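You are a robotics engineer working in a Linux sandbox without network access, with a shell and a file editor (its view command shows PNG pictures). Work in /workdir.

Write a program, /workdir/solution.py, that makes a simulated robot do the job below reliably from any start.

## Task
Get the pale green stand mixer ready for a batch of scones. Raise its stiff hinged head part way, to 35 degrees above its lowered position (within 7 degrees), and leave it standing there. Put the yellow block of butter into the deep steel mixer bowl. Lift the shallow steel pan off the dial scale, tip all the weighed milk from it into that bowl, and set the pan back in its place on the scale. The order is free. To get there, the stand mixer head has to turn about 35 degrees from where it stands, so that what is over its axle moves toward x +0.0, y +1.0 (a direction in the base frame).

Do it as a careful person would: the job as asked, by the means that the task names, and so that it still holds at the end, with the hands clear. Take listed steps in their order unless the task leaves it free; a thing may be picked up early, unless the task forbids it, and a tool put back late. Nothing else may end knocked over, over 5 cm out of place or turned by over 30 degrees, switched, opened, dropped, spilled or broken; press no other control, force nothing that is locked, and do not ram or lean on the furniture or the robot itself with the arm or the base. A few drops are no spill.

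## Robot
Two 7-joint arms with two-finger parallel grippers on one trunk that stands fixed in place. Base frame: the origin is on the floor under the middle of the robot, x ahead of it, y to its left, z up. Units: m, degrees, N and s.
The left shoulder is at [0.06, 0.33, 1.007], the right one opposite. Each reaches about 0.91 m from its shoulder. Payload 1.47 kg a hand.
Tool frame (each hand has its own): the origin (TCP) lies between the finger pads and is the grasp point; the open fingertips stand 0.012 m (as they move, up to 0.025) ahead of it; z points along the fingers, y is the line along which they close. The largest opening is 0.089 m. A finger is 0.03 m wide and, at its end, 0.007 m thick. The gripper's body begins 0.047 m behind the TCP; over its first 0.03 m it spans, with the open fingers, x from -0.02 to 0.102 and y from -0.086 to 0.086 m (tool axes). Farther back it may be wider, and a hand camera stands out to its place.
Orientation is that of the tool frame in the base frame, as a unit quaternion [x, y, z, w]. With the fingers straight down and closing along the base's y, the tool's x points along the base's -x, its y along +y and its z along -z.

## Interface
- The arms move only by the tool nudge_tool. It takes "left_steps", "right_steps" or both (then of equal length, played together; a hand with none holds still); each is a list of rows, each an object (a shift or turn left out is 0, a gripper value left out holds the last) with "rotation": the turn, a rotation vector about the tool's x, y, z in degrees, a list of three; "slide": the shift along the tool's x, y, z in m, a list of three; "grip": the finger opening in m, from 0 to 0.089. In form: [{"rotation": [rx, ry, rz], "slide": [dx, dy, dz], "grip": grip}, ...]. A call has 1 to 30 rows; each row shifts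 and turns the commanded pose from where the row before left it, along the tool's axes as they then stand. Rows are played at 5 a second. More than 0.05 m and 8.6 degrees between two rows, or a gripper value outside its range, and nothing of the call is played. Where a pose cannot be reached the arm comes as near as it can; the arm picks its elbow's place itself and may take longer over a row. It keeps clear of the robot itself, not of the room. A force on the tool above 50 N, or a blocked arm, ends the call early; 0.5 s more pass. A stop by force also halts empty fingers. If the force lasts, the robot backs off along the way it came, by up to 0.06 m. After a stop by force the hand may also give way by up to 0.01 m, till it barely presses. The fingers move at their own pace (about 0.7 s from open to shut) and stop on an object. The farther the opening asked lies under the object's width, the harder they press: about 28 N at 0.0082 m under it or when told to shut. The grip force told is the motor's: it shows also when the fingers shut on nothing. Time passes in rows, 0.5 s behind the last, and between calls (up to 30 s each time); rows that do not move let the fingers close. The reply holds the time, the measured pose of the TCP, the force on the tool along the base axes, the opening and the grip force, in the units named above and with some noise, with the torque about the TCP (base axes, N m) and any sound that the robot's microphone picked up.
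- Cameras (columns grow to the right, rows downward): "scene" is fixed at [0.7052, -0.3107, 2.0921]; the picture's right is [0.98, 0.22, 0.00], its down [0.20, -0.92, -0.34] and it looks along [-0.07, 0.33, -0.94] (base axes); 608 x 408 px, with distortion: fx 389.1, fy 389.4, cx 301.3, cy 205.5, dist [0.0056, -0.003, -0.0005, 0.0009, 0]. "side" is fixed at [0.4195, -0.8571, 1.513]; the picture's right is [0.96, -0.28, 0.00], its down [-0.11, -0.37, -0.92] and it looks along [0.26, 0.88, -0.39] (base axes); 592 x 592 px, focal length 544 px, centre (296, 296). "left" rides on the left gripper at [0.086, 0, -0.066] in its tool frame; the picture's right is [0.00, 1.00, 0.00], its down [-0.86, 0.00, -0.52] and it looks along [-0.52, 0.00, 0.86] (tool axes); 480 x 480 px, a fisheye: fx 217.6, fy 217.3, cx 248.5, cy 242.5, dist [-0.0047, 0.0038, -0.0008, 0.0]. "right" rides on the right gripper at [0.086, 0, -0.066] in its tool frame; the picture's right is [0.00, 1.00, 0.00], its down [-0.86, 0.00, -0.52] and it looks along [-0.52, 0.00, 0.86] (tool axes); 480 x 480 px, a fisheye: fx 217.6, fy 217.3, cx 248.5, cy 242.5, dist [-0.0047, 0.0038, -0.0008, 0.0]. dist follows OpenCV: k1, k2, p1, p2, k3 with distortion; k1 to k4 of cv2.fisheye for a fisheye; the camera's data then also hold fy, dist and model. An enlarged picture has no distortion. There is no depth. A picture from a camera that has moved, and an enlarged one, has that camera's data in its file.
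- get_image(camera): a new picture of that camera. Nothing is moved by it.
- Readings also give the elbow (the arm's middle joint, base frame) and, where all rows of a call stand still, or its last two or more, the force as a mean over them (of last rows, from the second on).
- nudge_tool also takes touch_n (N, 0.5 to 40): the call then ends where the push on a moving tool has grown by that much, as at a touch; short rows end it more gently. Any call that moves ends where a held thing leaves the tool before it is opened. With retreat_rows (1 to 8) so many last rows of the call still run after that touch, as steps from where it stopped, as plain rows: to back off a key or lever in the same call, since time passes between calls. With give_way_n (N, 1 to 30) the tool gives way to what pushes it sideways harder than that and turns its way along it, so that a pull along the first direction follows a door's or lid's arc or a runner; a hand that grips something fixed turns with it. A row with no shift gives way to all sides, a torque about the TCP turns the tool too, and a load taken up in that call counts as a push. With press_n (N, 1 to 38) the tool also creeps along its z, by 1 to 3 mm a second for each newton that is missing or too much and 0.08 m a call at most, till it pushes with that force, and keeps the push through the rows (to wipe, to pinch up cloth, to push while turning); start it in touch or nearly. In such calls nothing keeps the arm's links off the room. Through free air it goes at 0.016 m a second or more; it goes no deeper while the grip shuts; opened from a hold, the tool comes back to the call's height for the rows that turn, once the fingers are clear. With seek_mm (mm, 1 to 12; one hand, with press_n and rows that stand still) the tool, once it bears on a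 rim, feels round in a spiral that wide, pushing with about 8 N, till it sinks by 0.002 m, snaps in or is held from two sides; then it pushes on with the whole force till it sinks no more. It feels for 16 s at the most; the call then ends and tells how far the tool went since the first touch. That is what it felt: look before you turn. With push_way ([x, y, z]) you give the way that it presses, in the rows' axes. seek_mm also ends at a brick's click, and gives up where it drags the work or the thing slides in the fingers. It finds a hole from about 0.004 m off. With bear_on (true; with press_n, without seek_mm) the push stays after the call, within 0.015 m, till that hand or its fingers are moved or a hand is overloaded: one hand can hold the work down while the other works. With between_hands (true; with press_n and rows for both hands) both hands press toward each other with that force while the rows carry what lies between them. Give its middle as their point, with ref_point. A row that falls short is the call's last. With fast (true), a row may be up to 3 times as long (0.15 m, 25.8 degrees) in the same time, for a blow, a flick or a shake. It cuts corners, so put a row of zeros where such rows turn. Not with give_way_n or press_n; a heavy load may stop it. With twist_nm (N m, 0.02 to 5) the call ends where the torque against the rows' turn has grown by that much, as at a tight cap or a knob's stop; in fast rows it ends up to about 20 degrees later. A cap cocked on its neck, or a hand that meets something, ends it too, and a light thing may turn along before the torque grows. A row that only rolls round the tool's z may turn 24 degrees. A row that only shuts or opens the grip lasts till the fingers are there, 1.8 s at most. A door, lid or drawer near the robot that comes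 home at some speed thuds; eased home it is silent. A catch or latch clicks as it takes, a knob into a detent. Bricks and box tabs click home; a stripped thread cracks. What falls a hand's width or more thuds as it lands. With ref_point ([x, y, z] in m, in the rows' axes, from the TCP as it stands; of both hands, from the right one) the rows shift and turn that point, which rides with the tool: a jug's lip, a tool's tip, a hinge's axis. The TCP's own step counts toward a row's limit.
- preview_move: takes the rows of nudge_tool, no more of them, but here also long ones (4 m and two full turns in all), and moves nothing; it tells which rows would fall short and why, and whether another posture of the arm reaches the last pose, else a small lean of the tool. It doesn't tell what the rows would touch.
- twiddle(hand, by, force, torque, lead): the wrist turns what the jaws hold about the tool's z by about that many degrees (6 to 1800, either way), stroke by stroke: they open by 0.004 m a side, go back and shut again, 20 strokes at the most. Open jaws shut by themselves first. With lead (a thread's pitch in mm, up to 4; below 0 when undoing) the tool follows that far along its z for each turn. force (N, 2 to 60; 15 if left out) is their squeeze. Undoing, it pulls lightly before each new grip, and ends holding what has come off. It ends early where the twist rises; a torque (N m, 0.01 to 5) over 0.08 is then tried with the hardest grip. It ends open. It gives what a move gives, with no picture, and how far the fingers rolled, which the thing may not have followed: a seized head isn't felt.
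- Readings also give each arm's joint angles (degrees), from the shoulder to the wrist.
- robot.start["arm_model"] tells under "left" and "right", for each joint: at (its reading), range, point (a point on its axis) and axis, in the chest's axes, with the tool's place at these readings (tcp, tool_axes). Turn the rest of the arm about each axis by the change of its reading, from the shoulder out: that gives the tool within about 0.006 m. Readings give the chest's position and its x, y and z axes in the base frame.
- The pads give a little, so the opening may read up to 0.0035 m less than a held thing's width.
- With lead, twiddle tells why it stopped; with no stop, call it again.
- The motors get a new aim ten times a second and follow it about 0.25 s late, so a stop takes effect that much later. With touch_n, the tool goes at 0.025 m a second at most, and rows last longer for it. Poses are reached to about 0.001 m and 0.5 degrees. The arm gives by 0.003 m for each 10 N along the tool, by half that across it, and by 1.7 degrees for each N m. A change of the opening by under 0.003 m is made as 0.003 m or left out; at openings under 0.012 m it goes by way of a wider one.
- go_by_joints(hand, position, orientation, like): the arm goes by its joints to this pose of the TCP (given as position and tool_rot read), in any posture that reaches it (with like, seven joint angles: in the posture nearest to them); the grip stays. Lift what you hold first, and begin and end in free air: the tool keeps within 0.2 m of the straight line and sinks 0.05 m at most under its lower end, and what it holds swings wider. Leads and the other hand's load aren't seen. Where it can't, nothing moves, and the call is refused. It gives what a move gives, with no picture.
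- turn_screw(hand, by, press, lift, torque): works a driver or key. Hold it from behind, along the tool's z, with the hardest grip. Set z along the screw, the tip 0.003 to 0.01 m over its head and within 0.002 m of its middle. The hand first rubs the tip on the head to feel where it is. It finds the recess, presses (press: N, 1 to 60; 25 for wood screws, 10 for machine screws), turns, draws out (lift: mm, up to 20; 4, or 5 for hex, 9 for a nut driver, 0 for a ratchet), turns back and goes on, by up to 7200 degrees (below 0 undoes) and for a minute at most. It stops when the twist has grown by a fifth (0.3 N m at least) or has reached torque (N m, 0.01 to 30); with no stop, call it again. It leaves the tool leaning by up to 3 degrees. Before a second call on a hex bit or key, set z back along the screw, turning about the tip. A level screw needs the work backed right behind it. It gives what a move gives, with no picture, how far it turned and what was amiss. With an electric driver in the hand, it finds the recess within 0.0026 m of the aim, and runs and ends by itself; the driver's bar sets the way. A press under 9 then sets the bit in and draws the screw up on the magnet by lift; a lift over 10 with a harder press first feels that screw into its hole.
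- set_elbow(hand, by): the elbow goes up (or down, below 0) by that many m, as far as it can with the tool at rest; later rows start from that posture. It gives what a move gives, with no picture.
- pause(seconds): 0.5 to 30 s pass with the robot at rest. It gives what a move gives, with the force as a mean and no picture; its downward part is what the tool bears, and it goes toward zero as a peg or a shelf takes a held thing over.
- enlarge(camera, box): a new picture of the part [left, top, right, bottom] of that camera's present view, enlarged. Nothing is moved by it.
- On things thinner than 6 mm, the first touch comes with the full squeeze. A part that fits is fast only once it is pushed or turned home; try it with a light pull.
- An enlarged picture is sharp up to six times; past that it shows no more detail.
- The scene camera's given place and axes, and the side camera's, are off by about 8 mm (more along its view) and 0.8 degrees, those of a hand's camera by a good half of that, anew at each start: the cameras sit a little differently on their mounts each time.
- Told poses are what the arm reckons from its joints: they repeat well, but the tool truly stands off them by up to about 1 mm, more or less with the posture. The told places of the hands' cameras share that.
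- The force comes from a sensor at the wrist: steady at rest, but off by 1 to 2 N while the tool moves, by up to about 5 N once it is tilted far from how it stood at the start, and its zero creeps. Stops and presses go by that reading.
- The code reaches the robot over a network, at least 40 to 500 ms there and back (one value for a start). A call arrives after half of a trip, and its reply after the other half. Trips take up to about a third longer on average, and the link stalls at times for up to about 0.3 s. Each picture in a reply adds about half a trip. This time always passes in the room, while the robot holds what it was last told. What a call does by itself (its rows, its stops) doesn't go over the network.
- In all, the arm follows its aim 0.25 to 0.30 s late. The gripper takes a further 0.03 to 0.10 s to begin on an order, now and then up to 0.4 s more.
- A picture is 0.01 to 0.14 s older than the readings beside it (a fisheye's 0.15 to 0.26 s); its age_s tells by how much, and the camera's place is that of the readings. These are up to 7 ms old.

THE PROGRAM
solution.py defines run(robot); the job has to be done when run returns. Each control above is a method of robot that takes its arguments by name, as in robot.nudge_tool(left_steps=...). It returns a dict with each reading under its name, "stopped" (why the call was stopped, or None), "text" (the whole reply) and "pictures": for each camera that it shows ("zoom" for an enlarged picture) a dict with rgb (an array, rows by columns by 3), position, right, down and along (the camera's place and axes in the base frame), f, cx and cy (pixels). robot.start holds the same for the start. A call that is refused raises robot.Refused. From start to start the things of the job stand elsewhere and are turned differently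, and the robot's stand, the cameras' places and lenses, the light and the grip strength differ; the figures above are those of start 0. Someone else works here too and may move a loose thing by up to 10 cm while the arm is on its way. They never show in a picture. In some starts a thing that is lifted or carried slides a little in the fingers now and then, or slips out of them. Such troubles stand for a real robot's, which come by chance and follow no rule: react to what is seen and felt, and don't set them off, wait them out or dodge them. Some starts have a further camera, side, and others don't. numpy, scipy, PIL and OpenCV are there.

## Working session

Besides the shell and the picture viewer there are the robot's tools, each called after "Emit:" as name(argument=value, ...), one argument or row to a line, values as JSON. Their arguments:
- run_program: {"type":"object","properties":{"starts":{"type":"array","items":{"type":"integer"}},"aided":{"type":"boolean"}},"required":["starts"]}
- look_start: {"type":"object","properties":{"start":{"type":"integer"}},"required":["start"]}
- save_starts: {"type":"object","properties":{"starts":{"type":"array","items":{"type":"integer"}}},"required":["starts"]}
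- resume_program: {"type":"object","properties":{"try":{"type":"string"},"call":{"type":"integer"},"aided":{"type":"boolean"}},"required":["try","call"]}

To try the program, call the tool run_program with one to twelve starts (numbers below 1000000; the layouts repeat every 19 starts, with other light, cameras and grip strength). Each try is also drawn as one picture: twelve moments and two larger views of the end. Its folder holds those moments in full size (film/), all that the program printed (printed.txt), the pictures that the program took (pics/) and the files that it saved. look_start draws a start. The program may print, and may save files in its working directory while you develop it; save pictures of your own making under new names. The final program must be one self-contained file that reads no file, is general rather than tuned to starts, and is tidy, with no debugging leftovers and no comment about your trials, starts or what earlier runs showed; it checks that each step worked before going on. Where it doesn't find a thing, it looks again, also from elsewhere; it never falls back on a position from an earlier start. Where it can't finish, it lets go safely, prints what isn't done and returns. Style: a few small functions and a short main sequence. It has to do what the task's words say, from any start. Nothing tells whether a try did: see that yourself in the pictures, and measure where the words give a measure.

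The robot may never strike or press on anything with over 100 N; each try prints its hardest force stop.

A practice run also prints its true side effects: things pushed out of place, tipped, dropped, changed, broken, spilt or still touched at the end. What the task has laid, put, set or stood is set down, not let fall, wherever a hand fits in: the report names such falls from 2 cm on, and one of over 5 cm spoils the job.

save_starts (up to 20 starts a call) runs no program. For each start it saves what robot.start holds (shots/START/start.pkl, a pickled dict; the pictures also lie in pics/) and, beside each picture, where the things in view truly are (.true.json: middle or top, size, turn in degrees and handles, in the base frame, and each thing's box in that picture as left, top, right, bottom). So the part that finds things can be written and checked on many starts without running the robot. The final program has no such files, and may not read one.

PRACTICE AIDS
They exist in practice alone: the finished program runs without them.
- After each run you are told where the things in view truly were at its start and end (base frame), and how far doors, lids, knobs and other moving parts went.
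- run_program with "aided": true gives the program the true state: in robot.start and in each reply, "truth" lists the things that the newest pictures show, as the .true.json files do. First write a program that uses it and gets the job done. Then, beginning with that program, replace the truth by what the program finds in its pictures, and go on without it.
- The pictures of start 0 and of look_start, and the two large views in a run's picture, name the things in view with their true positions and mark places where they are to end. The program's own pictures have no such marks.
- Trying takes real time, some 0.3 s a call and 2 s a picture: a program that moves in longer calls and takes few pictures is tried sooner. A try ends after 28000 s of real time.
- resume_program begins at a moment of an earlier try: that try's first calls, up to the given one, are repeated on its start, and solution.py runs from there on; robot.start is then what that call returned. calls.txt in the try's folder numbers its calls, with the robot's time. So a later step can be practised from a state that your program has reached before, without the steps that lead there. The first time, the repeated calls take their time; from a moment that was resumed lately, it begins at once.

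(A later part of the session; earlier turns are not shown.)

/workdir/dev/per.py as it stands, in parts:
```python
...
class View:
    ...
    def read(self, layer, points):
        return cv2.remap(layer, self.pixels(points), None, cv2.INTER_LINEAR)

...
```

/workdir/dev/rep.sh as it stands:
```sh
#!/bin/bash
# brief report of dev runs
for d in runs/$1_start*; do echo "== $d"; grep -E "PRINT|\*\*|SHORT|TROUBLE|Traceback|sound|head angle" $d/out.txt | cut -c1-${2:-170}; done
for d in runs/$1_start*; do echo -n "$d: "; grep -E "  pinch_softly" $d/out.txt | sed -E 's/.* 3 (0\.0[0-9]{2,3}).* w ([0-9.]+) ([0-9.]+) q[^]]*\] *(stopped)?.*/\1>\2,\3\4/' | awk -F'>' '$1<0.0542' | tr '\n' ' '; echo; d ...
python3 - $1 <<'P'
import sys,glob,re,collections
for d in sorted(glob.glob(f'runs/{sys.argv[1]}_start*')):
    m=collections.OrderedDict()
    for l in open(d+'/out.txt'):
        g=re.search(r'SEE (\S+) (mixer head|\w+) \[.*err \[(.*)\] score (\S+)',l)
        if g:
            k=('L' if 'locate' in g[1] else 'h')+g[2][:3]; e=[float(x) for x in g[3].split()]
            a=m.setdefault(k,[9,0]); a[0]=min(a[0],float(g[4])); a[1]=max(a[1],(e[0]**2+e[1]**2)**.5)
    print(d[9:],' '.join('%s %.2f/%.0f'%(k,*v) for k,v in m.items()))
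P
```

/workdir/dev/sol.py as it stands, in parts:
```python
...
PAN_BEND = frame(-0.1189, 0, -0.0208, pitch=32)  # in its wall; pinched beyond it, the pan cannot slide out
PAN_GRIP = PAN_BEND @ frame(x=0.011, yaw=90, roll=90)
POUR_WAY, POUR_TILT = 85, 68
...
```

```bash
cd /workdir; for d in runs/038_*; do echo == $d; grep -E "EXP|TROUBLE|SHORT|sound|Trace" $d/out.txt | cut -c1-100; done
```

```text
== runs/038_start1
  28.0 EXP 25.7 0.011 take w 7.1 [2.2, 1.2, 2.9]
  31.6 EXP   lift [-1. 56. 92.] 2 7.1
  56.7 EXP needle 8.9
  68.4 EXP 19 0.011 take w 6.8 [2.1, 0.9, 2.8]
  71.5 EXP   lift [ 5. 55. 93.] 3 6.5
  96.5 EXP needle 8.9
 107.8 EXP 13 0.005 take w 5.3 [2.5, 1.4, 2.7]
 111.0 EXP   lift [ 2. 59. 96.] 0 5.6
 136.1 EXP needle 9.0
 147.5 EXP 13 0.017 take w 7.7 [1.3, 0.2, 3.5]
 150.9 EXP   lift [ 0. 52. 88.] 4 6.8
 175.7 EXP needle 8.9
 187.0 EXP 25.7 0.006 take w 6.8 [2.8, 2.3, 3.5]
 191.0 EXP   lift [ 0. 58. 95.] 1 7.1
 217.0 EXP needle 8.9
 228.2 EXP 25.7 0.016 take w 8.8 [1.1, 0.9, 3.6]
 231.6 EXP   lift [ 1. 53. 89.] 4 8.0
 238.1 EXP   SLIDE 0 [-1. 56. 90.] 3 7.7
 257.8 EXP needle 8.9
== runs/038_start115
  28.2 EXP 25.7 0.011 take w 6.6 [0.7, 0.3, 2.5]
  31.5 EXP   lift [ 0. 58. 93.] 1 7.3
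  58.2 EXP needle 8.9
  69.5 EXP 19 0.011 take w 6.6 [-0.1, 0.3, 2.4]
  72.9 EXP   lift [ 5. 56. 91.] 3 6.3
  98.0 EXP needle 8.9
 109.2 EXP 13 0.005 take w 5.3 [0.7, 0.5, 1.2]
 112.6 EXP   lift [ 1. 59. 95.] 1 5.9
 137.7 EXP needle 8.9
 149.0 EXP 13 0.017 take w 6.6 [2.0, 0.6, 3.7]
 152.2 EXP   lift [ 1. 54. 87.] 3 6.6
 177.0 EXP needle 8.9
 188.3 EXP 25.7 0.006 take w 7.3 [0.7, 0.8, 2.3]
 191.7 EXP   lift [-0. 59. 96.] 0 7.3
 216.9 EXP needle 8.9
 228.2 EXP 25.7 0.016 take w 8.4 [0.7, 0.7, 2.9]
 231.6 EXP   lift [ 0. 56. 88.] 3 8.0
 258.0 EXP needle 8.9
== runs/038_start123
  42.9 EXP 25.7 0.011 take w 6.7 [0.1, 0.2, 3.1]
  46.2 EXP   lift [-1. 58. 93.] 1 6.7
  70.9 EXP needle 8.9
  82.1 EXP 19 0.011 take w 6.7 [1.0, 0.3, 2.8]
  85.2 EXP   lift [ 5. 57. 92.] 3 6.3
 111.2 EXP needle 8.9
 122.4 EXP 13 0.005 take w 6.1 [-0.1, 0.4, 0.9]
 125.5 EXP   lift [ 1. 60. 96.] 0 6.3
 151.8 EXP needle 8.9
 162.9 EXP 13 0.017 take w 7.1 [1.5, 0.7, 4.0]
 166.3 EXP   lift [ 1. 55. 87.] 3 6.7
 172.6 EXP   SLIDE 0 [-0. 60. 88.] 0 5.7
 179.1 EXP   SLIDE 1 [-1. 58. 91.] 1 5.7
 192.5 EXP needle 9.0
 204.0 EXP 25.7 0.006 take w 6.7 [0.2, 0.4, 0.9]
 207.4 EXP   lift [-1. 61. 95.] 0 7.1
 213.8 EXP   SLIDE 0 [ 1. 62. 93.] 1 7.1
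 221.0 EXP   SLIDE 1 [-1. 59. 97.] 1 7.6
 233.9 EXP needle 8.9
 245.0 EXP 25.7 0.016 take w 8.0 [0.7, 0.3, 2.7]
 248.2 EXP   lift [ 0. 56. 88.] 3 8.0
 261.2 EXP   SLIDE 1 [-1. 58. 86.] 3 8.0
 273.1 EXP needle 8.9
```

```bash
cd /workdir; sed -i 's/PAN_BEND @ frame(x=0.011/PAN_BEND @ frame(x=0.009/' dev/sol.py; cp dev/sol.py dev/sol_v2.py; cat dev/sol.py dev/tail.py > solution.py; python3 -c "import ast;ast.parse(open('solution.py').read())"
```

```text
(no output)
```

Emit:
run_program(
  starts=[124,125,126,127,128,129,130,131,132,133,134,135],
  aided=true,
)

```text
start 124: the program ran to its end; ended at 228 s after 101 calls; force stops 0; side effects: none; picture: runs/039_start124/film.png
truly, at the start (base frame, m): stand mixer head middle [0.544, 0.33, 1.186], turned to -0.0 degrees (shut 0.0, open 50.0); butter middle [0.58, -0.283, 0.918], turned -138.0 degrees; mixer bowl middle [0.517, -0.044, 0.975], turned 168.0 degrees; scale pan middle [0.872, -0.038, 1.147], turned -180.0 degrees; stand mixer speed dial middle [0.617, 0.405, 1.189], turned to 0.0 degrees (shut 0.0, open 120.0); stand mixer beater middle [0.545, 0.25, 1.032], turned to 0.0 degrees (shut 0.0, open 180.0); stand mixer middle [0.545, 0.32, 1.013], turned 0.0 degrees
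truly, at the end (base frame, m): stand mixer head middle [0.543, 0.384, 1.248], turned to 35.0 degrees (shut 0.0, open 50.0); butter middle [0.526, -0.054, 0.937], turned -149.0 degrees; mixer bowl middle [0.517, -0.044, 0.975], turned 168.0 degrees; scale pan middle [0.871, -0.039, 1.147], turned 180.0 degrees; stand mixer beater middle [0.544, 0.229, 1.168], turned to 0.0 degrees (shut 0.0, open 180.0); stand mixer speed dial middle [0.616, 0.446, 1.208], turned to 0.0 degrees (shut 0.0, open 120.0); stand mixer middle [0.545, 0.32, 1.013], turned 0.0 degrees
truly, parts that move: stand mixer head turns from 0 (shut) to 50 (open) degrees: -0 at the start, -0 to 35 on the way, 35 at the end; stand mixer speed dial turns from 0 (shut) to 120 (open) degrees: 0 at the start, 0 to 0 on the way, 0 at the end; stand mixer beater turns from 0 (shut) to 180 (open) degrees: 0 at the start, 0 to 0 on the way, 0 at the end; dial scale needle turns from -60 (shut) to 380 (open) degrees: 9 at the start, -16 to 29.2 on the way, -0 at the end; dial scale cradle slides from -2 (shut) to 16 (open) mm: 0.4 at the start, -0.7 to 1.2 on the way, -0 at the end

start 125: the program ran to its end; ended at 267 s after 110 calls; force stops 0; side effects: none; picture: runs/039_start125/film.png
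truly, at the start (base frame, m): stand mixer head middle [0.831, 0.344, 1.186], turned to -0.0 degrees (shut 0.0, open 50.0); butter middle [0.356, -0.104, 0.918], turned -78.0 degrees; mixer bowl middle [0.538, 0.063, 0.975], turned -91.0 degrees; scale pan middle [0.802, -0.148, 1.147], turned 135.0 degrees
truly, at the end (base frame, m): stand mixer head middle [0.867, 0.383, 1.248], turned to 34.9 degrees (shut 0.0, open 50.0); butter middle [0.529, 0.073, 0.937], turned 40.0 degrees; mixer bowl middle [0.538, 0.063, 0.975], turned -91.0 degrees; scale pan middle [0.8, -0.148, 1.147], turned 135.0 degrees; dial scale cradle middle [0.802, -0.148, 1.12], slid to -0.0 (shut -0.002, open 0.016); stand mixer beater middle [0.759, 0.273, 1.167], turned to 0.0 degrees (shut 0.0, open 180.0)
truly, parts that move: stand mixer head turns from 0 (shut) to 50 (open) degrees: -0 at the start, -0 to 34.9 on the way, 34.9 at the end; stand mixer beater turns from 0 (shut) to 180 (open) degrees: 0 at the start, 0 to 0 on the way, 0 at the end; stand mixer speed dial turns from 0 (shut) to 120 (open) degrees: 0 at the start, 0 to 0 on the way, 0 at the end; dial scale needle turns from -60 (shut) to 380 (open) degrees: 9 at the start, -16 to 22.9 on the way, -0 at the end; dial scale cradle slides from -2 (shut) to 16 (open) mm: 0.4 at the start, -0.7 to 1 on the way, -0 at the end; first aid box door turns from 0 (shut) to 110 (open) degrees: 0 at the start, 0 to 0 on the way, 0 at the end

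start 126: the program ran to its end; ended at 241 s after 109 calls; force stops 0; side effects: none; picture: runs/039_start126/film.png
truly, at the start (base frame, m): stand mixer head middle [0.544, 0.28, 1.186], turned to -0.0 degrees (shut 0.0, open 50.0); butter middle [0.559, -0.328, 0.918], turned 72.0 degrees; mixer bowl middle [0.535, -0.055, 0.975], turned -176.0 degrees; scale pan middle [0.872, -0.088, 1.147], turned -180.0 degrees; stand mixer speed dial middle [0.617, 0.355, 1.189], turned to 0.0 degrees (shut 0.0, open 120.0); stand mixer beater middle [0.545, 0.2, 1.032], turned to 0.0 degrees (shut 0.0, open 180.0); stand mixer middle [0.545, 0.27, 1.013], turned 0.0 degrees
truly, at the end (base frame, m): stand mixer head middle [0.543, 0.334, 1.248], turned to 35.1 degrees (shut 0.0, open 50.0); butter middle [0.543, -0.059, 0.937], turned 29.0 degrees; mixer bowl middle [0.535, -0.055, 0.975], turned -176.0 degrees; scale pan middle [0.87, -0.087, 1.147], turned 180.0 degrees; stand mixer beater middle [0.544, 0.179, 1.168], turned to 0.0 degrees (shut 0.0, open 180.0); stand mixer speed dial middle [0.616, 0.396, 1.208], turned to 0.0 degrees (shut 0.0, open 120.0); stand mixer middle [0.545, 0.27, 1.013], turned 0.0 degrees
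truly, parts that move: stand mixer head turns from 0 (shut) to 50 (open) degrees: -0 at the start, -0 to 35.1 on the way, 35.1 at the end; stand mixer speed dial turns from 0 (shut) to 120 (open) degrees: 0 at the start, 0 to 0 on the way, 0 at the end; stand mixer beater turns from 0 (shut) to 180 (open) degrees: 0 at the start, 0 to 0 on the way, 0 at the end; dial scale needle turns from -60 (shut) to 380 (open) degrees: 9 at the start, -16 to 28.3 on the way, -0 at the end; dial scale cradle slides from -2 (shut) to 16 (open) mm: 0.4 at the start, -0.7 to 0.4 on the way, -0 at the end

start 127: the program ran to its end; ended at 280 s after 133 calls; force stops 0; side effects: butter broken; picture: runs/039_start127/film.png
truly, at the start (base frame, m): stand mixer head middle [0.544, 0.33, 1.186], turned to -0.0 degrees (shut 0.0, open 50.0); butter middle [0.454, -0.29, 0.918], turned -150.0 degrees; mixer bowl middle [0.553, -0.081, 0.975], turned -102.0 degrees; scale pan middle [0.872, -0.038, 1.147], turned -180.0 degrees; stand mixer speed dial middle [0.617, 0.405, 1.189], turned to 0.0 degrees (shut 0.0, open 120.0); stand mixer beater middle [0.545, 0.25, 1.032], turned to 0.0 degrees (shut 0.0, open 180.0); stand mixer middle [0.545, 0.32, 1.013], turned 0.0 degrees
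truly, at the end (base frame, m): stand mixer head middle [0.543, 0.383, 1.247], turned to 34.3 degrees (shut 0.0, open 50.0); butter middle [0.549, -0.068, 0.936], turned -150.0 degrees; mixer bowl middle [0.553, -0.081, 0.975], turned -103.0 degrees; scale pan middle [0.87, -0.039, 1.147], turned -180.0 degrees; stand mixer beater middle [0.544, 0.229, 1.165], turned to 0.0 degrees (shut 0.0, open 180.0); stand mixer speed dial middle [0.616, 0.445, 1.208], turned to 0.0 degrees (shut 0.0, open 120.0); stand mixer middle [0.545, 0.32, 1.013], turned 0.0 degrees
truly, parts that move: stand mixer head turns from 0 (shut) to 50 (open) degrees: -0 at the start, -0 to 34.3 on the way, 34.3 at the end; stand mixer speed dial turns from 0 (shut) to 120 (open) degrees: 0 at the start, 0 to 0 on the way, 0 at the end; stand mixer beater turns from 0 (shut) to 180 (open) degrees: 0 at the start, 0 to 0 on the way, 0 at the end; dial scale needle turns from -60 (shut) to 380 (open) degrees: 9 at the start, -15.9 to 24.3 on the way, 0 at the end; dial scale cradle slides from -2 (shut) to 16 (open) mm: 0.4 at the start, -0.7 to 1 on the way, 0 at the end

start 128: the program ran to its end; ended at 262 s after 108 calls; force stops 0; side effects: none; picture: runs/039_start128/film.png
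truly, at the start (base frame, m): stand mixer head middle [0.544, 0.33, 1.186], turned to -0.0 degrees (shut 0.0, open 50.0); butter middle [0.456, -0.321, 0.918], turned -115.0 degrees; mixer bowl middle [0.501, -0.064, 0.975], turned -3.0 degrees; scale pan middle [0.872, -0.038, 1.147], turned -180.0 degrees; stand mixer speed dial middle [0.617, 0.405, 1.189], turned to 0.0 degrees (shut 0.0, open 120.0); stand mixer beater middle [0.545, 0.25, 1.032], turned to 0.0 degrees (shut 0.0, open 180.0); stand mixer middle [0.545, 0.32, 1.013], turned 0.0 degrees
truly, at the end (base frame, m): stand mixer head middle [0.543, 0.384, 1.248], turned to 34.8 degrees (shut 0.0, open 50.0); butter middle [0.475, -0.069, 0.937], turned -146.0 degrees; mixer bowl middle [0.501, -0.064, 0.975], turned -3.0 degrees; scale pan middle [0.87, -0.037, 1.147], turned -180.0 degrees; stand mixer beater middle [0.544, 0.229, 1.167], turned to 0.0 degrees (shut 0.0, open 180.0); stand mixer speed dial middle [0.616, 0.446, 1.208], turned to 0.0 degrees (shut 0.0, open 120.0); stand mixer middle [0.545, 0.32, 1.013], turned 0.0 degrees
truly, parts that move: stand mixer head turns from 0 (shut) to 50 (open) degrees: -0 at the start, -0 to 34.8 on the way, 34.8 at the end; stand mixer speed dial turns from 0 (shut) to 120 (open) degrees: 0 at the start, 0 to 0 on the way, 0 at the end; stand mixer beater turns from 0 (shut) to 180 (open) degrees: 0 at the start, 0 to 0 on the way, 0 at the end; dial scale needle turns from -60 (shut) to 380 (open) degrees: 9 at the start, -16 to 29 on the way, -0 at the end; dial scale cradle slides from -2 (shut) to 16 (open) mm: 0.4 at the start, -0.7 to 1.2 on the way, -0 at the end

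start 129: the program ran to its end; ended at 260 s after 107 calls; force stops 0; side effects: none; picture: runs/039_start129/film.png
truly, at the start (base frame, m): stand mixer head middle [0.544, 0.28, 1.186], turned to -0.0 degrees (shut 0.0, open 50.0); butter middle [0.516, -0.324, 0.918], turned -132.0 degrees; mixer bowl middle [0.537, -0.08, 0.975], turned -41.0 degrees; scale pan middle [0.872, -0.088, 1.147], turned -180.0 degrees; stand mixer speed dial middle [0.617, 0.355, 1.189], turned to 0.0 degrees (shut 0.0, open 120.0); stand mixer beater middle [0.545, 0.2, 1.032], turned to 0.0 degrees (shut 0.0, open 180.0); stand mixer middle [0.545, 0.27, 1.013], turned 0.0 degrees
truly, at the end (base frame, m): stand mixer head middle [0.543, 0.334, 1.248], turned to 35.1 degrees (shut 0.0, open 50.0); butter middle [0.514, -0.073, 0.937], turned -151.0 degrees; mixer bowl middle [0.537, -0.08, 0.975], turned -41.0 degrees; scale pan middle [0.873, -0.087, 1.147], turned 180.0 degrees; stand mixer beater middle [0.544, 0.179, 1.168], turned to 0.0 degrees (shut 0.0, open 180.0); stand mixer speed dial middle [0.616, 0.396, 1.208], turned to 0.0 degrees (shut 0.0, open 120.0); stand mixer middle [0.545, 0.27, 1.013], turned 0.0 degrees
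truly, parts that move: stand mixer head turns from 0 (shut) to 50 (open) degrees: -0 at the start, -0 to 35.1 on the way, 35.1 at the end; stand mixer speed dial turns from 0 (shut) to 120 (open) degrees: 0 at the start, 0 to 0 on the way, 0 at the end; stand mixer beater turns from 0 (shut) to 180 (open) degrees: 0 at the start, 0 to 0 on the way, 0 at the end; dial scale needle turns from -60 (shut) to 380 (open) degrees: 9 at the start, -15.9 to 24.9 on the way, 0 at the end; dial scale cradle slides from -2 (shut) to 16 (open) mm: 0.4 at the start, -0.7 to 1 on the way, 0 at the end

start 130: the program ran to its end; ended at 260 s after 107 calls; force stops 0; side effects: none; picture: runs/039_start130/film.png
truly, at the start (base frame, m): stand mixer head middle [0.544, 0.33, 1.186], turned to -0.0 degrees (shut 0.0, open 50.0); butter middle [0.467, -0.291, 0.918], turned -34.0 degrees; mixer bowl middle [0.536, -0.091, 0.975], turned 176.0 degrees; scale pan middle [0.872, -0.038, 1.147], turned -180.0 degrees; stand mixer speed dial middle [0.617, 0.405, 1.189], turned to 0.0 degrees (shut 0.0, open 120.0); stand mixer beater middle [0.545, 0.25, 1.032], turned to 0.0 degrees (shut 0.0, open 180.0); stand mixer middle [0.545, 0.32, 1.013], turned 0.0 degrees
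truly, at the end (base frame, m): stand mixer head middle [0.543, 0.383, 1.247], turned to 34.3 degrees (shut 0.0, open 50.0); butter middle [0.545, -0.096, 0.937], turned 27.0 degrees; mixer bowl middle [0.536, -0.091, 0.975], turned 176.0 degrees; scale pan middle [0.87, -0.038, 1.147], turned -180.0 degrees; stand mixer beater middle [0.544, 0.229, 1.165], turned to 0.0 degrees (shut 0.0, open 180.0); stand mixer speed dial middle [0.616, 0.445, 1.208], turned to 0.0 degrees (shut 0.0, open 120.0); stand mixer middle [0.545, 0.32, 1.013], turned 0.0 degrees
truly, parts that move: stand mixer head turns from 0 (shut) to 50 (open) degrees: -0 at the start, -0 to 34.3 on the way, 34.3 at the end; stand mixer speed dial turns from 0 (shut) to 120 (open) degrees: 0 at the start, 0 to 0 on the way, 0 at the end; stand mixer beater turns from 0 (shut) to 180 (open) degrees: 0 at the start, 0 to 0 on the way, 0 at the end; dial scale needle turns from -60 (shut) to 380 (open) degrees: 9 at the start, -16 to 27.7 on the way, 0 at the end; dial scale cradle slides from -2 (shut) to 16 (open) mm: 0.4 at the start, -0.7 to 1.2 on the way, 0 at the end

start 131: the program ran to its end; ended at 270 s after 110 calls; force stops 0; side effects: none; picture: runs/039_start131/film.png
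truly, at the start (base frame, m): stand mixer head middle [0.544, 0.38, 1.186], turned to -0.0 degrees (shut 0.0, open 50.0); butter middle [0.496, -0.195, 0.918], turned -161.0 degrees; mixer bowl middle [0.524, 0.006, 0.975], turned -101.0 degrees; scale pan middle [0.872, 0.012, 1.147], turned -180.0 degrees; stand mixer beater middle [0.545, 0.3, 1.032], turned to 0.0 degrees (shut 0.0, open 180.0); stand mixer speed dial middle [0.617, 0.455, 1.189], turned to 0.0 degrees (shut 0.0, open 120.0); stand mixer middle [0.545, 0.37, 1.013], turned 0.0 degrees
truly, at the end (base frame, m): stand mixer head middle [0.543, 0.433, 1.247], turned to 34.6 degrees (shut 0.0, open 50.0); butter middle [0.519, 0.017, 0.937], turned -144.0 degrees; mixer bowl middle [0.524, 0.006, 0.975], turned -101.0 degrees; scale pan middle [0.87, 0.012, 1.147], turned -180.0 degrees; stand mixer beater middle [0.544, 0.279, 1.166], turned to 0.0 degrees (shut 0.0, open 180.0); stand mixer speed dial middle [0.616, 0.496, 1.208], turned to 0.0 degrees (shut 0.0, open 120.0); stand mixer middle [0.545, 0.37, 1.013], turned 0.0 degrees
truly, parts that move: stand mixer head turns from 0 (shut) to 50 (open) degrees: -0 at the start, -0 to 34.6 on the way, 34.6 at the end; stand mixer beater turns from 0 (shut) to 180 (open) degrees: 0 at the start, 0 to 0 on the way, 0 at the end; stand mixer speed dial turns from 0 (shut) to 120 (open) degrees: 0 at the start, 0 to 0 on the way, 0 at the end; dial scale needle turns from -60 (shut) to 380 (open) degrees: 9 at the start, -16 to 26.3 on the way, -0 at the end; dial scale cradle slides from -2 (shut) to 16 (open) mm: 0.4 at the start, -0.7 to 1.1 on the way, -0 at the end

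start 132: the program ran to its end; ended at 238 s after 110 calls; force stops 0; side effects: butter broken; picture: runs/039_start132/film.png
truly, at the start (base frame, m): stand mixer head middle [0.544, 0.33, 1.186], turned to -0.0 degrees (shut 0.0, open 50.0); butter middle [0.519, -0.215, 0.918], turned 149.0 degrees; mixer bowl middle [0.501, -0.005, 0.975], turned 85.0 degrees; scale pan middle [0.872, -0.038, 1.147], turned -180.0 degrees; stand mixer speed dial middle [0.617, 0.405, 1.189], turned to 0.0 degrees (shut 0.0, open 120.0); stand mixer beater middle [0.545, 0.25, 1.032], turned to 0.0 degrees (shut 0.0, open 180.0); stand mixer middle [0.545, 0.32, 1.013], turned 0.0 degrees
truly, at the end (base frame, m): stand mixer head middle [0.543, 0.384, 1.248], turned to 34.9 degrees (shut 0.0, open 50.0); butter middle [0.489, -0.029, 0.937], turned -146.0 degrees; mixer bowl middle [0.501, -0.005, 0.975], turned 85.0 degrees; scale pan middle [0.87, -0.039, 1.147], turned 180.0 degrees; stand mixer beater middle [0.544, 0.229, 1.167], turned to 0.0 degrees (shut 0.0, open 180.0); stand mixer speed dial middle [0.616, 0.446, 1.208], turned to 0.0 degrees (shut 0.0, open 120.0); stand mixer middle [0.545, 0.32, 1.013], turned 0.0 degrees
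truly, parts that move: stand mixer head turns from 0 (shut) to 50 (open) degrees: -0 at the start, -0 to 34.9 on the way, 34.9 at the end; stand mixer speed dial turns from 0 (shut) to 120 (open) degrees: 0 at the start, 0 to 0 on the way, 0 at the end; stand mixer beater turns from 0 (shut) to 180 (open) degrees: 0 at the start, 0 to 0 on the way, 0 at the end; dial scale needle turns from -60 (shut) to 380 (open) degrees: 9 at the start, -15.9 to 32 on the way, -0 at the end; dial scale cradle slides from -2 (shut) to 16 (open) mm: 0.4 at the start, 0.4 to 0.4 on the way, 0.4 at the end

start 133: the program ran to its end; ended at 265 s after 115 calls; force stops 0; side effects: none; picture: runs/039_start133/film.png
truly, at the start (base frame, m): stand mixer head middle [0.544, 0.33, 1.186], turned to -0.0 degrees (shut 0.0, open 50.0); butter middle [0.726, -0.314, 0.918], turned 32.0 degrees; mixer bowl middle [0.528, 0.027, 0.975], turned -178.0 degrees; scale pan middle [0.872, -0.038, 1.147], turned -180.0 degrees; stand mixer speed dial middle [0.617, 0.405, 1.189], turned to 0.0 degrees (shut 0.0, open 120.0); stand mixer beater middle [0.545, 0.25, 1.032], turned to 0.0 degrees (shut 0.0, open 180.0); stand mixer middle [0.545, 0.32, 1.013], turned 0.0 degrees
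truly, at the end (base frame, m): stand mixer head middle [0.543, 0.384, 1.248], turned to 34.8 degrees (shut 0.0, open 50.0); butter middle [0.534, 0.02, 0.939], turned 37.0 degrees; mixer bowl middle [0.528, 0.027, 0.975], turned -178.0 degrees; scale pan middle [0.87, -0.04, 1.147], turned 180.0 degrees; stand mixer beater middle [0.544, 0.229, 1.167], turned to 0.0 degrees (shut 0.0, open 180.0); stand mixer speed dial middle [0.616, 0.446, 1.208], turned to 0.0 degrees (shut 0.0, open 120.0); stand mixer middle [0.545, 0.32, 1.013], turned 0.0 degrees
truly, parts that move: stand mixer head turns from 0 (shut) to 50 (open) degrees: -0 at the start, -0 to 34.8 on the way, 34.8 at the end; stand mixer speed dial turns from 0 (shut) to 120 (open) degrees: 0 at the start, 0 to 0 on the way, 0 at the end; stand mixer beater turns from 0 (shut) to 180 (open) degrees: 0 at the start, 0 to 0 on the way, 0 at the end; dial scale needle turns from -60 (shut) to 380 (open) degrees: 9 at the start, -16 to 29.4 on the way, 0 at the end; dial scale cradle slides from -2 (shut) to 16 (open) mm: 0.4 at the start, -0.7 to 1.2 on the way, 0 at the end

start 134: the program ran to its end; ended at 227 s after 95 calls; force stops 0; side effects: none; picture: runs/039_start134/film.png
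truly, at the start (base frame, m): stand mixer head middle [0.544, 0.28, 1.186], turned to -0.0 degrees (shut 0.0, open 50.0); butter middle [0.717, -0.385, 0.918], turned -159.0 degrees; mixer bowl middle [0.505, -0.087, 0.975], turned 179.0 degrees; scale pan middle [0.872, -0.088, 1.147], turned -180.0 degrees; stand mixer speed dial middle [0.617, 0.355, 1.189], turned to 0.0 degrees (shut 0.0, open 120.0); stand mixer beater middle [0.545, 0.2, 1.032], turned to 0.0 degrees (shut 0.0, open 180.0); stand mixer middle [0.545, 0.27, 1.013], turned 0.0 degrees
truly, at the end (base frame, m): stand mixer head middle [0.543, 0.333, 1.247], turned to 34.6 degrees (shut 0.0, open 50.0); butter middle [0.514, -0.091, 0.937], turned -153.0 degrees; mixer bowl middle [0.505, -0.087, 0.975], turned 180.0 degrees; scale pan middle [0.867, -0.092, 1.147], turned 179.0 degrees; stand mixer beater middle [0.544, 0.179, 1.166], turned to 0.0 degrees (shut 0.0, open 180.0); stand mixer speed dial middle [0.616, 0.396, 1.208], turned to 0.0 degrees (shut 0.0, open 120.0); stand mixer middle [0.545, 0.27, 1.013], turned 0.0 degrees
truly, parts that move: stand mixer head turns from 0 (shut) to 50 (open) degrees: -0 at the start, -0 to 34.6 on the way, 34.6 at the end; stand mixer speed dial turns from 0 (shut) to 120 (open) degrees: 0 at the start, 0 to 0 on the way, 0 at the end; stand mixer beater turns from 0 (shut) to 180 (open) degrees: 0 at the start, 0 to 0 on the way, 0 at the end; dial scale needle turns from -60 (shut) to 380 (open) degrees: 9 at the start, -16 to 26.9 on the way, 0 at the end; dial scale cradle slides from -2 (shut) to 16 (open) mm: 0.4 at the start, -0.7 to 1.1 on the way, 0 at the end

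start 135: the program ran to its end; ended at 260 s after 110 calls; force stops 0; side effects: none; picture: runs/039_start135/film.png
truly, at the start (base frame, m): stand mixer head middle [0.544, 0.33, 1.186], turned to -0.0 degrees (shut 0.0, open 50.0); butter middle [0.596, -0.333, 0.918], turned -16.0 degrees; mixer bowl middle [0.516, -0.064, 0.975], turned -55.0 degrees; scale pan middle [0.872, -0.038, 1.147], turned -180.0 degrees; stand mixer speed dial middle [0.617, 0.405, 1.189], turned to 0.0 degrees (shut 0.0, open 120.0); stand mixer beater middle [0.545, 0.25, 1.032], turned to 0.0 degrees (shut 0.0, open 180.0); stand mixer middle [0.545, 0.32, 1.013], turned 0.0 degrees
truly, at the end (base frame, m): stand mixer head middle [0.543, 0.383, 1.247], turned to 34.7 degrees (shut 0.0, open 50.0); butter middle [0.496, -0.057, 0.937], turned 32.0 degrees; mixer bowl middle [0.515, -0.064, 0.975], turned -55.0 degrees; scale pan middle [0.87, -0.038, 1.147], turned -180.0 degrees; stand mixer beater middle [0.544, 0.229, 1.167], turned to 0.0 degrees (shut 0.0, open 180.0); stand mixer speed dial middle [0.616, 0.446, 1.208], turned to 0.0 degrees (shut 0.0, open 120.0); stand mixer middle [0.545, 0.32, 1.013], turned 0.0 degrees
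truly, parts that move: stand mixer head turns from 0 (shut) to 50 (open) degrees: -0 at the start, -0 to 34.7 on the way, 34.7 at the end; stand mixer speed dial turns from 0 (shut) to 120 (open) degrees: 0 at the start, 0 to 0 on the way, 0 at the end; stand mixer beater turns from 0 (shut) to 180 (open) degrees: 0 at the start, 0 to 0 on the way, 0 at the end; dial scale needle turns from -60 (shut) to 380 (open) degrees: 9 at the start, -16 to 28.2 on the way, -0 at the end; dial scale cradle slides from -2 (shut) to 16 (open) mm: 0.4 at the start, -0.7 to 1.2 on the way, -0 at the end
```

```bash
cd /workdir; bash dev/rep.sh 039 150 | grep -v "head angle"; for s in 127 132; do echo == $s; grep -E "put_butter" runs/039_start$s/out.txt | grep -v "SEE scan" | sed -E 's/ q \[[^]]*\]//' | cut -c1-170; done
```

```text
== runs/039_start124
 114.8   ** butter in hand [ 0.01  -0.     0.009] -> [0.013 0.    0.012] yaw -149.0 tilt 11 tcp [ 0.515 -0.059  0.955]
== runs/039_start125
  72.4   ** butter world [ 0.356 -0.104  0.918] -> [ 0.449 -0.11   0.918] yaw -71.0 tilt 0 tcp [ 0.359 -0.114  0.967]
  77.7 TROUBLE home_in<put_butter the butter has moved, or something is in the way
 141.9   ** butter in hand [0.009 0.001 0.009] -> [0.008 0.001 0.014] yaw 41.0 tilt 1 tcp [0.52  0.065 1.095]
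 150.0   ** butter in hand [0.008 0.001 0.014] -> [0.009 0.001 0.025] yaw 40.0 tilt 17 tcp [0.521 0.067 0.966]
 212.8   ** scale pan in hand [-0.002  0.062  0.094] -> [-0.005  0.059  0.096] yaw 132.0 tilt 3 tcp [ 0.691 -0.175  1.184]
 232.2   ** scale pan in hand [-0.004  0.058  0.096] -> [0.001 0.06  0.096] yaw 163.0 tilt 65 tcp [ 0.444 -0.015  1.244]
== runs/039_start126
  70.0   ** butter world [ 0.559 -0.328  0.918] -> [ 0.629 -0.28   0.918] yaw 66.0 tilt 0 tcp [ 0.554 -0.339  0.967]
  74.7 TROUBLE home_in<put_butter the butter has moved, or something is in the way
== runs/039_start127
  76.6   ** butter world [ 0.454 -0.29   0.918] -> [ 0.53  -0.279  0.918] yaw -149.0 tilt 0 tcp [ 0.445 -0.297  0.967]
  81.5 TROUBLE home_in<put_butter the butter has moved, or something is in the way
 163.4   ** butter in hand [0.011 0.    0.008] -> [0.015 0.    0.012] yaw -152.0 tilt 15 tcp [ 0.536 -0.077  0.955]
== runs/039_start128
 136.2   ** butter in hand [ 0.007 -0.     0.009] -> [ 0.011 -0.     0.013] yaw -148.0 tilt 14 tcp [ 0.463 -0.075  0.958]
== runs/039_start129
 132.3   ** butter in hand [ 0.009 -0.     0.01 ] -> [0.012 0.    0.013] yaw -151.0 tilt 15 tcp [ 0.503 -0.08   0.951]
== runs/039_start130
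 133.0   ** butter in hand [ 0.01  -0.     0.009] -> [0.014 0.    0.013] yaw 26.0 tilt 16 tcp [ 0.531 -0.104  0.957]
== runs/039_start131
 134.9   ** butter in hand [0.01  0.    0.009] -> [0.012 0.    0.013] yaw -143.0 tilt 15 tcp [0.509 0.01  0.953]
== runs/039_start132
 122.9   ** butter in hand [0.009 0.    0.009] -> [ 0.013 -0.001  0.013] yaw -145.0 tilt 16 tcp [ 0.478 -0.037  0.954]
== runs/039_start133
  74.8   ** butter world [ 0.726 -0.314  0.918] -> [ 0.786 -0.315  0.918] yaw 34.0 tilt 0 tcp [ 0.72  -0.319  0.967]
  79.8 TROUBLE home_in<put_butter the butter has moved, or something is in the way
== runs/039_start134
 112.9   ** butter in hand [0.008 0.001 0.01 ] -> [ 0.012 -0.     0.014] yaw -153.0 tilt 15 tcp [ 0.504 -0.097  0.956]
== runs/039_start135
 129.5   ** butter in hand [0.009 0.001 0.009] -> [0.013 0.001 0.014] yaw 32.0 tilt 15 tcp [ 0.484 -0.064  0.958]
runs/039_start124: 0.0541>0.0544,0.8 0.0510>0.0524,4.4 
runs/039_start125: 0.0541>0.0544,1.3 0.0510>0.0524,5.2 
runs/039_start126: 0.0541>0.0544,1.6 0.0510>0.0524,5.3 
runs/039_start127: 0.0541>0.0543,1.1 0.0510>0.0524,0.1stopped 0.0515>0.0516,0.2 0.0484>0.0491,2.2stopped 0.0527>0.0532,0.1 0.0496>0.0497,1.4 0.0465>0.048,6.2 
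runs/039_start128: 0.0541>0.0545,2.0 0.0510>0.0524,5.3 
runs/039_start129: 0.0541>0.0544,0.3 0.0510>0.0529,4.6 
runs/039_start130: 0.0541>0.0543,1.2 0.0510>0.0528,4.3 
runs/039_start131: 0.0541>0.0544,0.9 0.0510>0.0524,5.6 
runs/039_start132: 0.0541>0.0545,1.2 0.0510>0.0533,0.1stopped 0.0539>0.0535,0.1 0.0508>0.0509,0.6 0.0477>0.0487,6.1 
runs/039_start133: 0.0541>0.0557,2.7 0.0510>0.0538,8.5 
runs/039_start134: 0.0541>0.0545,1.0 0.0510>0.0527,3.7 
runs/039_start135: 0.0541>0.0544,1.4 0.0510>0.0525,5.0 
start124 Lmix 0.74/18 hhan 0.67/6 Lbow 0.58/15 Lpan 0.64/3 Lbut 0.49/18 hbut 0.61/3 hbow 0.54/4 hpan 0.52/5
start125 Lmix 0.74/16 hhan 0.64/4 Lbow 0.67/17 Lpan 0.60/12 Lbut 0.59/32 hbut 0.46/2 hbow 0.51/6 hpan 0.49/4
start126 Lmix 0.68/11 hhan 0.67/3 Lbow 0.66/6 Lpan 0.64/8 Lbut 0.44/25 hbut 0.40/12 hbow 0.51/3 hpan 0.49/6
start127 Lmix 0.79/13 hhan 0.66/1 Lbow 0.65/20 Lpan 0.66/13 Lbut 0.51/27 hbut 0.52/10 hbow 0.51/5 hpan 0.49/4
start128 Lmix 0.52/14 hhan 0.68/5 Lbow 0.57/15 Lpan 0.55/14 Lbut 0.57/18 hbut 0.60/5 hbow 0.51/1 hpan 0.52/4
start129 Lmix 0.79/18 hhan 0.66/8 Lbow 0.57/15 Lpan 0.66/14 Lbut 0.47/24 hbut 0.52/4 hbow 0.51/3 hpan 0.48/4
start130 Lmix 0.74/24 hhan 0.66/3 Lbow 0.63/19 Lpan 0.63/14 Lbut 0.47/38 hbut 0.47/3 hbow 0.51/4 hpan 0.48/5
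start131 Lmix 0.60/24 hhan 0.64/5 Lbow 0.58/26 Lpan 0.59/20 Lbut 0.47/33 hbut 0.58/4 hbow 0.52/4 hpan 0.50/3
start132 Lmix 0.70/16 hhan 0.66/4 Lbow 0.56/13 Lpan 0.51/15 Lbut 0.51/33 hbut 0.48/5 hbow 0.51/3 hpan 0.50/6
start133 Lmix 0.73/11 hhan 0.66/6 Lbow 0.64/17 Lpan 0.64/10 Lbut 0.59/34 hbut 0.57/9 hbow 0.52/2 hpan 0.44/4
start134 Lmix 0.76/12 hhan 0.66/2 Lbow 0.51/13 Lpan 0.67/6 Lbut 0.41/23 hbut 0.47/4 hbow 0.54/3 hpan 0.49/5
start135 Lmix 0.80/17 hhan 0.65/3 Lbow 0.60/18 Lpan 0.62/18 Lbut 0.56/30 hbut 0.61/3 hbow 0.53/4 hpan 0.50/5
== 127
  58.3    put_butter 30  at [0.4103, -0.3031, 1.2027] F [0.2, 0.4, 0.3] w 0.0888 0.1   
  60.6    put_butter 8  at [0.4195, -0.2999, 1.1993] F [-0.2, 0.0, 0.3] w 0.0888 0.1   
  61.9    put_butter 3 0.089 at [0.4195, -0.3, 1.1993] F [-0.2, 0.1, 0.2] w 0.0888 0.1   
  64.6    home_in<put_butter 10  at [0.4586, -0.2862, 1.1177] F [-0.2, 0.3, 0.3] w 0.0888 0.0   
  65.7 SEE find<home_in<put_butter butter [ 0.454 -0.293  0.918 29.616  0.     0.   ] err [-0.1 -2.6  0.  -0.4] score 0.83
  68.2    home_in<put_butter 6  at [0.4449, -0.2976, 1.1167] F [0.1, 0.5, 0.3] w 0.0888 0.1   
  69.3 SEE find<home_in<put_butter butter [ 0.454 -0.292  0.918 30.543  0.     0.   ] err [-0.4 -2.4  0.   0.5] score 0.84
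  76.6    home_in<put_butter 4  at [0.445, -0.297, 0.9671] F [0.1, 0.1, 0.5] w 0.0888 0.0   
  77.8 SEE find<home_in<put_butter butter [ 0.529 -0.279  0.918 31.101  0.     0.   ] err [-0.7  0.   0.   0.1] score 0.80
  81.5    home_in<put_butter 13  at [0.4456, -0.298, 1.1163] F [0.0, 0.0, 0.3] w 0.0888 0.1   
  81.5 TROUBLE home_in<put_butter the butter has moved, or something is in the way
  84.9    rise<put_butter 14  at [0.4459, -0.2982, 1.1501] F [0.0, 0.3, 0.0] w 0.0888 0.1   
  87.2    put_butter 8  at [0.4202, -0.2998, 1.1999] F [0.1, 0.5, 0.2] w 0.0888 0.1   
  91.1    put_butter 6  at [0.4203, -0.2998, 1.1998] F [0.0, 0.6, 0.2] w 0.0888 0.0   
  92.4    put_butter 3 0.089 at [0.4203, -0.2998, 1.1998] F [-0.1, 0.6, 0.2] w 0.0888 0.0   
  95.7    home_in<put_butter 13  at [0.5326, -0.2745, 1.1178] F [-0.3, 0.6, 0.3] w 0.0888 0.1   
  96.8 SEE find<home_in<put_butter butter [ 0.528 -0.281  0.918 30.769  0.     0.   ] err [-1.5 -2.1  0.  -0.2] score 0.79
  99.2    home_in<put_butter 6  at [0.5197, -0.2861, 1.1173] F [0.0, 0.2, 0.3] w 0.0888 0.0   
 100.3 SEE find<home_in<put_butter butter [ 0.529 -0.281  0.918 31.395  0.     0.   ] err [-0.6 -1.9  0.   0.4] score 0.85
 107.4    home_in<put_butter 4  at [0.5204, -0.2865, 0.9666] F [-0.1, 0.4, 0.2] w 0.0888 0.1   
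 108.5 SEE find<home_in<put_butter butter [ 0.53  -0.279  0.918 30.887  0.     0.   ] err [-0.4 -0.1  0.  -0.1] score 0.71
 111.2    home_in<put_butter 1  at [0.5209, -0.2844, 0.9267] F [-0.2, 0.0, 0.2] w 0.0888 0.1   
 112.3 SEE find<home_in<put_butter butter [ 0.53  -0.279  0.918 31.106  0.     0.   ] err [0.2 0.3 0.  0.1] score 0.52
 114.2    pinch_softly<lift_butter<put_butter 3 0.0634 at [0.521, -0.2844, 0.9271] F [-0.2, 0.2, 0.1] w 0.0628 0.0   
 115.5    pinch_softly<lift_butter<put_butter 3 0.060300000000000006 at [0.521, -0.2844, 0.9271] F [-0.2, 0.2, 0.2] w 0.0601 0.1   
 116.8    pinch_softly<lift_butter<put_butter 3 0.0572 at [0.521, -0.2844, 0.9271] F [-0.3, 0.1, 0.1] w 0.0568 0.2   
 118.1    pinch_softly<lift_butter<put_butter 3 0.0541 at [0.521, -0.2843, 0.9272] F [-0.5, 0.4, 0.5] w 0.0543 1.1   
 119.8    pinch_softly<lift_butter<put_butter 3 0.051000000000000004 at [0.521, -0.2844, 0.9268] F [-0.1, 0.4, 0.1] w 0.0524 0.1 stopped in row 3 (right hand): the held t
 122.4    pinch_softly<lift_butter<put_butter 3 0.0608 at [0.5211, -0.2844, 0.927] F [-0.2, 0.3, 0.3] w 0.0605 0.0   
 123.7    pinch_softly<lift_butter<put_butter 3 0.0577 at [0.5211, -0.2845, 0.927] F [-0.2, 0.3, 0.2] w 0.0572 0.0   
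 125.0    pinch_softly<lift_butter<put_butter 3 0.054599999999999996 at [0.5211, -0.2844, 0.927] F [-0.1, 0.3, 0.3] w 0.0543 0.0   
 126.2    pinch_softly<lift_butter<put_butter 3 0.0515 at [0.5211, -0.2845, 0.927] F [-0.2, 0.2, 0.3] w 0.0516 0.2   
 128.0    pinch_softly<lift_butter<put_butter 3 0.0484 at [0.5205, -0.2844, 0.9258] F [-0.3, 0.3, -1.3] w 0.0491 2.2 stopped in row 3 (right hand): the held thing left th
 130.6    pinch_softly<lift_butter<put_butter 3 0.0589375 at [0.5206, -0.2844, 0.9258] F [-0.1, 0.2, 0.3] w 0.0592 0.1   
 131.9    pinch_softly<lift_butter<put_butter 3 0.0558375 at [0.5206, -0.2844, 0.9258] F [-0.2, 0.3, 0.3] w 0.056 0.0   
 133.2    pinch_softly<lift_butter<put_butter 3 0.05273749999999999 at [0.5206, -0.2844, 0.9258] F [-0.2, 0.3, 0.3] w 0.0532 0.1   
 134.4    pinch_softly<lift_butter<put_butter 3 0.049637499999999994 at [0.5206, -0.2844, 0.926] F [-0.2, 0.3, 0.7] w 0.0497 1.4   
 136.5    pinch_softly<lift_butter<put_butter 3 0.046537499999999996 at [0.5205, -0.2844, 0.9263] F [-0.4, 0.4, 0.4] w 0.048 6.2   
 141.1    rise<lift_butter<put_butter 14  at [0.5214, -0.2846, 1.1497] F [-0.2, 0.4, -2.0] w 0.0476 6.4   
 142.2 SEE find<lift_butter<put_butter butter [ 0.523 -0.284  1.135 31.106  0.11   0.031] err [-8.2 -5.1 -6.5  0.1] score 0.61
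 146.7    home_in<lay_in_bowl<put_butter 17  at [0.5534, -0.0649, 1.1598] F [-0.3, -0.1, -1.6] w 0.0476 6.3   
 147.9 SEE find<home_in<lay_in_bowl<put_butter bowl [ 0.557 -0.067  1.05   0.     0.     0.   ] err [ 0.3 -3.7  0.   0. ] score 0.54
 150.4    home_in<lay_in_bowl<put_butter 7  at [0.5369, -0.0775, 1.1603] F [-0.3, 0.1, -1.9] w 0.0476 6.2   
 151.5 SEE find<home_in<lay_in_bowl<put_butter bowl [ 0.557 -0.066  1.05   0.     0.     0.   ] err [-0.1 -3.4  0.   0. ] score 0.52
 155.2    home_in<lay_in_bowl<put_butter 2  at [0.536, -0.0771, 1.0958] F [-0.3, 0.3, -1.9] w 0.0476 5.9   
 156.3 SEE find<home_in<lay_in_bowl<put_butter bowl [ 0.556 -0.066  1.05   0.     0.     0.   ] err [-0.4 -3.   0.   0. ] score 0.51
 163.4    set_down<lay_in_bowl<put_butter 7  at [0.5359, -0.0768, 0.955] F [-0.2, 0.4, -2.1] w 0.0476 5.8 stopped in row 7 (right hand): the force on the tool changed by 
 164.9    lay_in_bowl<put_butter 3 0.066 at [0.5358, -0.0769, 0.9557] F [0.0, 0.5, -0.1] w 0.0657 0.0   
 168.4    rise<lay_in_bowl<put_butter 14  at [0.5351, -0.077, 1.1496] F [-0.2, 0.5, -0.1] w 0.0657 0.0   
 169.5 SEE find<put_butter butter [ 0.549 -0.07   0.932 30.019  0.     0.   ] err [-0.2 -2.1 -4.4  0. ] score 0.59
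 174.2    put_butter 18  at [0.42, -0.3005, 1.1999] F [-0.1, 0.6, 0.1] w 0.0657 0.0   
== 132
  59.6    put_butter 30  at [0.4094, -0.3033, 1.2036] F [0.4, 0.1, 0.5] w 0.0888 0.2   
  61.9    put_butter 8  at [0.4192, -0.3003, 1.2006] F [0.0, -0.3, -0.1] w 0.0888 0.1   
  63.1    put_butter 3 0.089 at [0.4192, -0.3003, 1.2006] F [0.0, -0.2, -0.2] w 0.0888 0.2   
  67.3    home_in<put_butter 18  at [0.5197, -0.2096, 1.1172] F [-0.1, -0.1, -0.1] w 0.0888 0.0   
  68.4 SEE find<home_in<put_butter butter [  0.518  -0.214   0.918 -32.079   0.      0.   ] err [-1.3  1.   0.  -1.1] score 0.59
  75.6    home_in<put_butter 4  at [0.5093, -0.2082, 0.9667] F [0.2, -0.2, 0.0] w 0.0888 0.1   
  76.7 SEE find<home_in<put_butter butter [  0.519  -0.216   0.918 -31.782   0.      0.   ] err [-0.  -0.9  0.  -0.8] score 0.48
  79.5    home_in<put_butter 1  at [0.5107, -0.2104, 0.9268] F [0.1, 0.1, 0.1] w 0.0888 0.0   
  80.5 SEE find<home_in<put_butter butter [  0.519  -0.216   0.918 -31.395   0.      0.   ] err [ 0.5 -1.2  0.  -0.4] score 0.49
  82.3    pinch_softly<lift_butter<put_butter 3 0.0634 at [0.5108, -0.2106, 0.9269] F [0.0, 0.1, 0.2] w 0.0629 0.0   
  83.6    pinch_softly<lift_butter<put_butter 3 0.060300000000000006 at [0.5108, -0.2106, 0.9269] F [0.1, 0.0, 0.2] w 0.06 0.1   
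  84.8    pinch_softly<lift_butter<put_butter 3 0.0572 at [0.5108, -0.2106, 0.9269] F [0.0, 0.1, 0.2] w 0.0569 0.0   
  86.0    pinch_softly<lift_butter<put_butter 3 0.0541 at [0.5109, -0.2106, 0.9271] F [0.2, 0.2, 0.6] w 0.0545 1.2   
  87.9    pinch_softly<lift_butter<put_butter 3 0.051000000000000004 at [0.5106, -0.2106, 0.9268] F [-0.1, 0.1, 0.1] w 0.0533 0.1 stopped in row 3 (right hand): the held 
  90.5    pinch_softly<lift_butter<put_butter 3 0.060112500000000006 at [0.5109, -0.2105, 0.927] F [0.2, 0.1, -0.1] w 0.0595 0.0   
  91.7    pinch_softly<lift_butter<put_butter 3 0.05701250000000001 at [0.5109, -0.2105, 0.927] F [0.2, 0.1, 0.0] w 0.0569 0.0   
  92.9    pinch_softly<lift_butter<put_butter 3 0.0539125 at [0.5109, -0.2105, 0.927] F [0.2, 0.1, 0.0] w 0.0535 0.1   
  94.2    pinch_softly<lift_butter<put_butter 3 0.050812500000000003 at [0.5109, -0.2105, 0.927] F [0.2, 0.1, 0.0] w 0.0509 0.6   
  96.2    pinch_softly<lift_butter<put_butter 3 0.047712500000000005 at [0.511, -0.2104, 0.9273] F [0.3, 0.1, 2.5] w 0.0487 6.1   
 100.8    rise<lift_butter<put_butter 14  at [0.5109, -0.2108, 1.149] F [0.2, -0.2, -2.1] w 0.0487 5.9   
 101.9 SEE find<lift_butter<put_butter butter [  0.519  -0.214   1.138 -31.395   0.      0.   ] err [ 0.7  0.7 -2.1  0.6] score 0.51
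 106.7    home_in<lay_in_bowl<put_butter 19  at [0.4921, -0.0302, 1.1609] F [0.1, -0.2, -1.8] w 0.0487 5.3   
 107.8 SEE find<home_in<lay_in_bowl<put_butter bowl [ 0.497 -0.025  1.05   0.     0.     0.   ] err [-2.3 -1.4  0.   0. ] score 0.54
 110.0    home_in<lay_in_bowl<put_butter 6  at [0.4785, -0.0381, 1.1599] F [0.3, -0.3, -1.6] w 0.0487 5.3   
 111.2 SEE find<home_in<lay_in_bowl<put_butter bowl [ 0.496 -0.025  1.05   0.     0.     0.   ] err [-3.2 -1.3  0.   0. ] score 0.53
 114.8    home_in<lay_in_bowl<put_butter 2  at [0.4772, -0.0382, 1.0951] F [0.2, -0.4, -1.8] w 0.0487 5.8   
 115.8 SEE find<home_in<lay_in_bowl<put_butter bowl [ 0.497 -0.024  1.05   0.     0.     0.   ] err [-2.5 -0.5  0.   0. ] score 0.51
 122.9    set_down<lay_in_bowl<put_butter 7  at [0.4778, -0.0369, 0.9538] F [0.4, -0.1, -2.0] w 0.0487 5.9 stopped in row 7 (right hand): the force on the tool changed by
 124.3    lay_in_bowl<put_butter 3 0.066 at [0.4779, -0.0368, 0.9541] F [0.3, -0.1, 0.4] w 0.0655 0.0   
 127.7    rise<lay_in_bowl<put_butter 14  at [0.4785, -0.0369, 1.1496] F [0.1, -0.1, 0.1] w 0.0655 0.1   
 128.8 SEE find<put_butter butter [ 0.485 -0.03   0.93  34.38   0.     0.   ] err [-4.4 -1.1 -7.2  0.4] score 0.71
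 133.6    put_butter 19  at [0.4209, -0.3003, 1.1991] F [0.2, -0.1, 0.3] w 0.0655 0.2   
```

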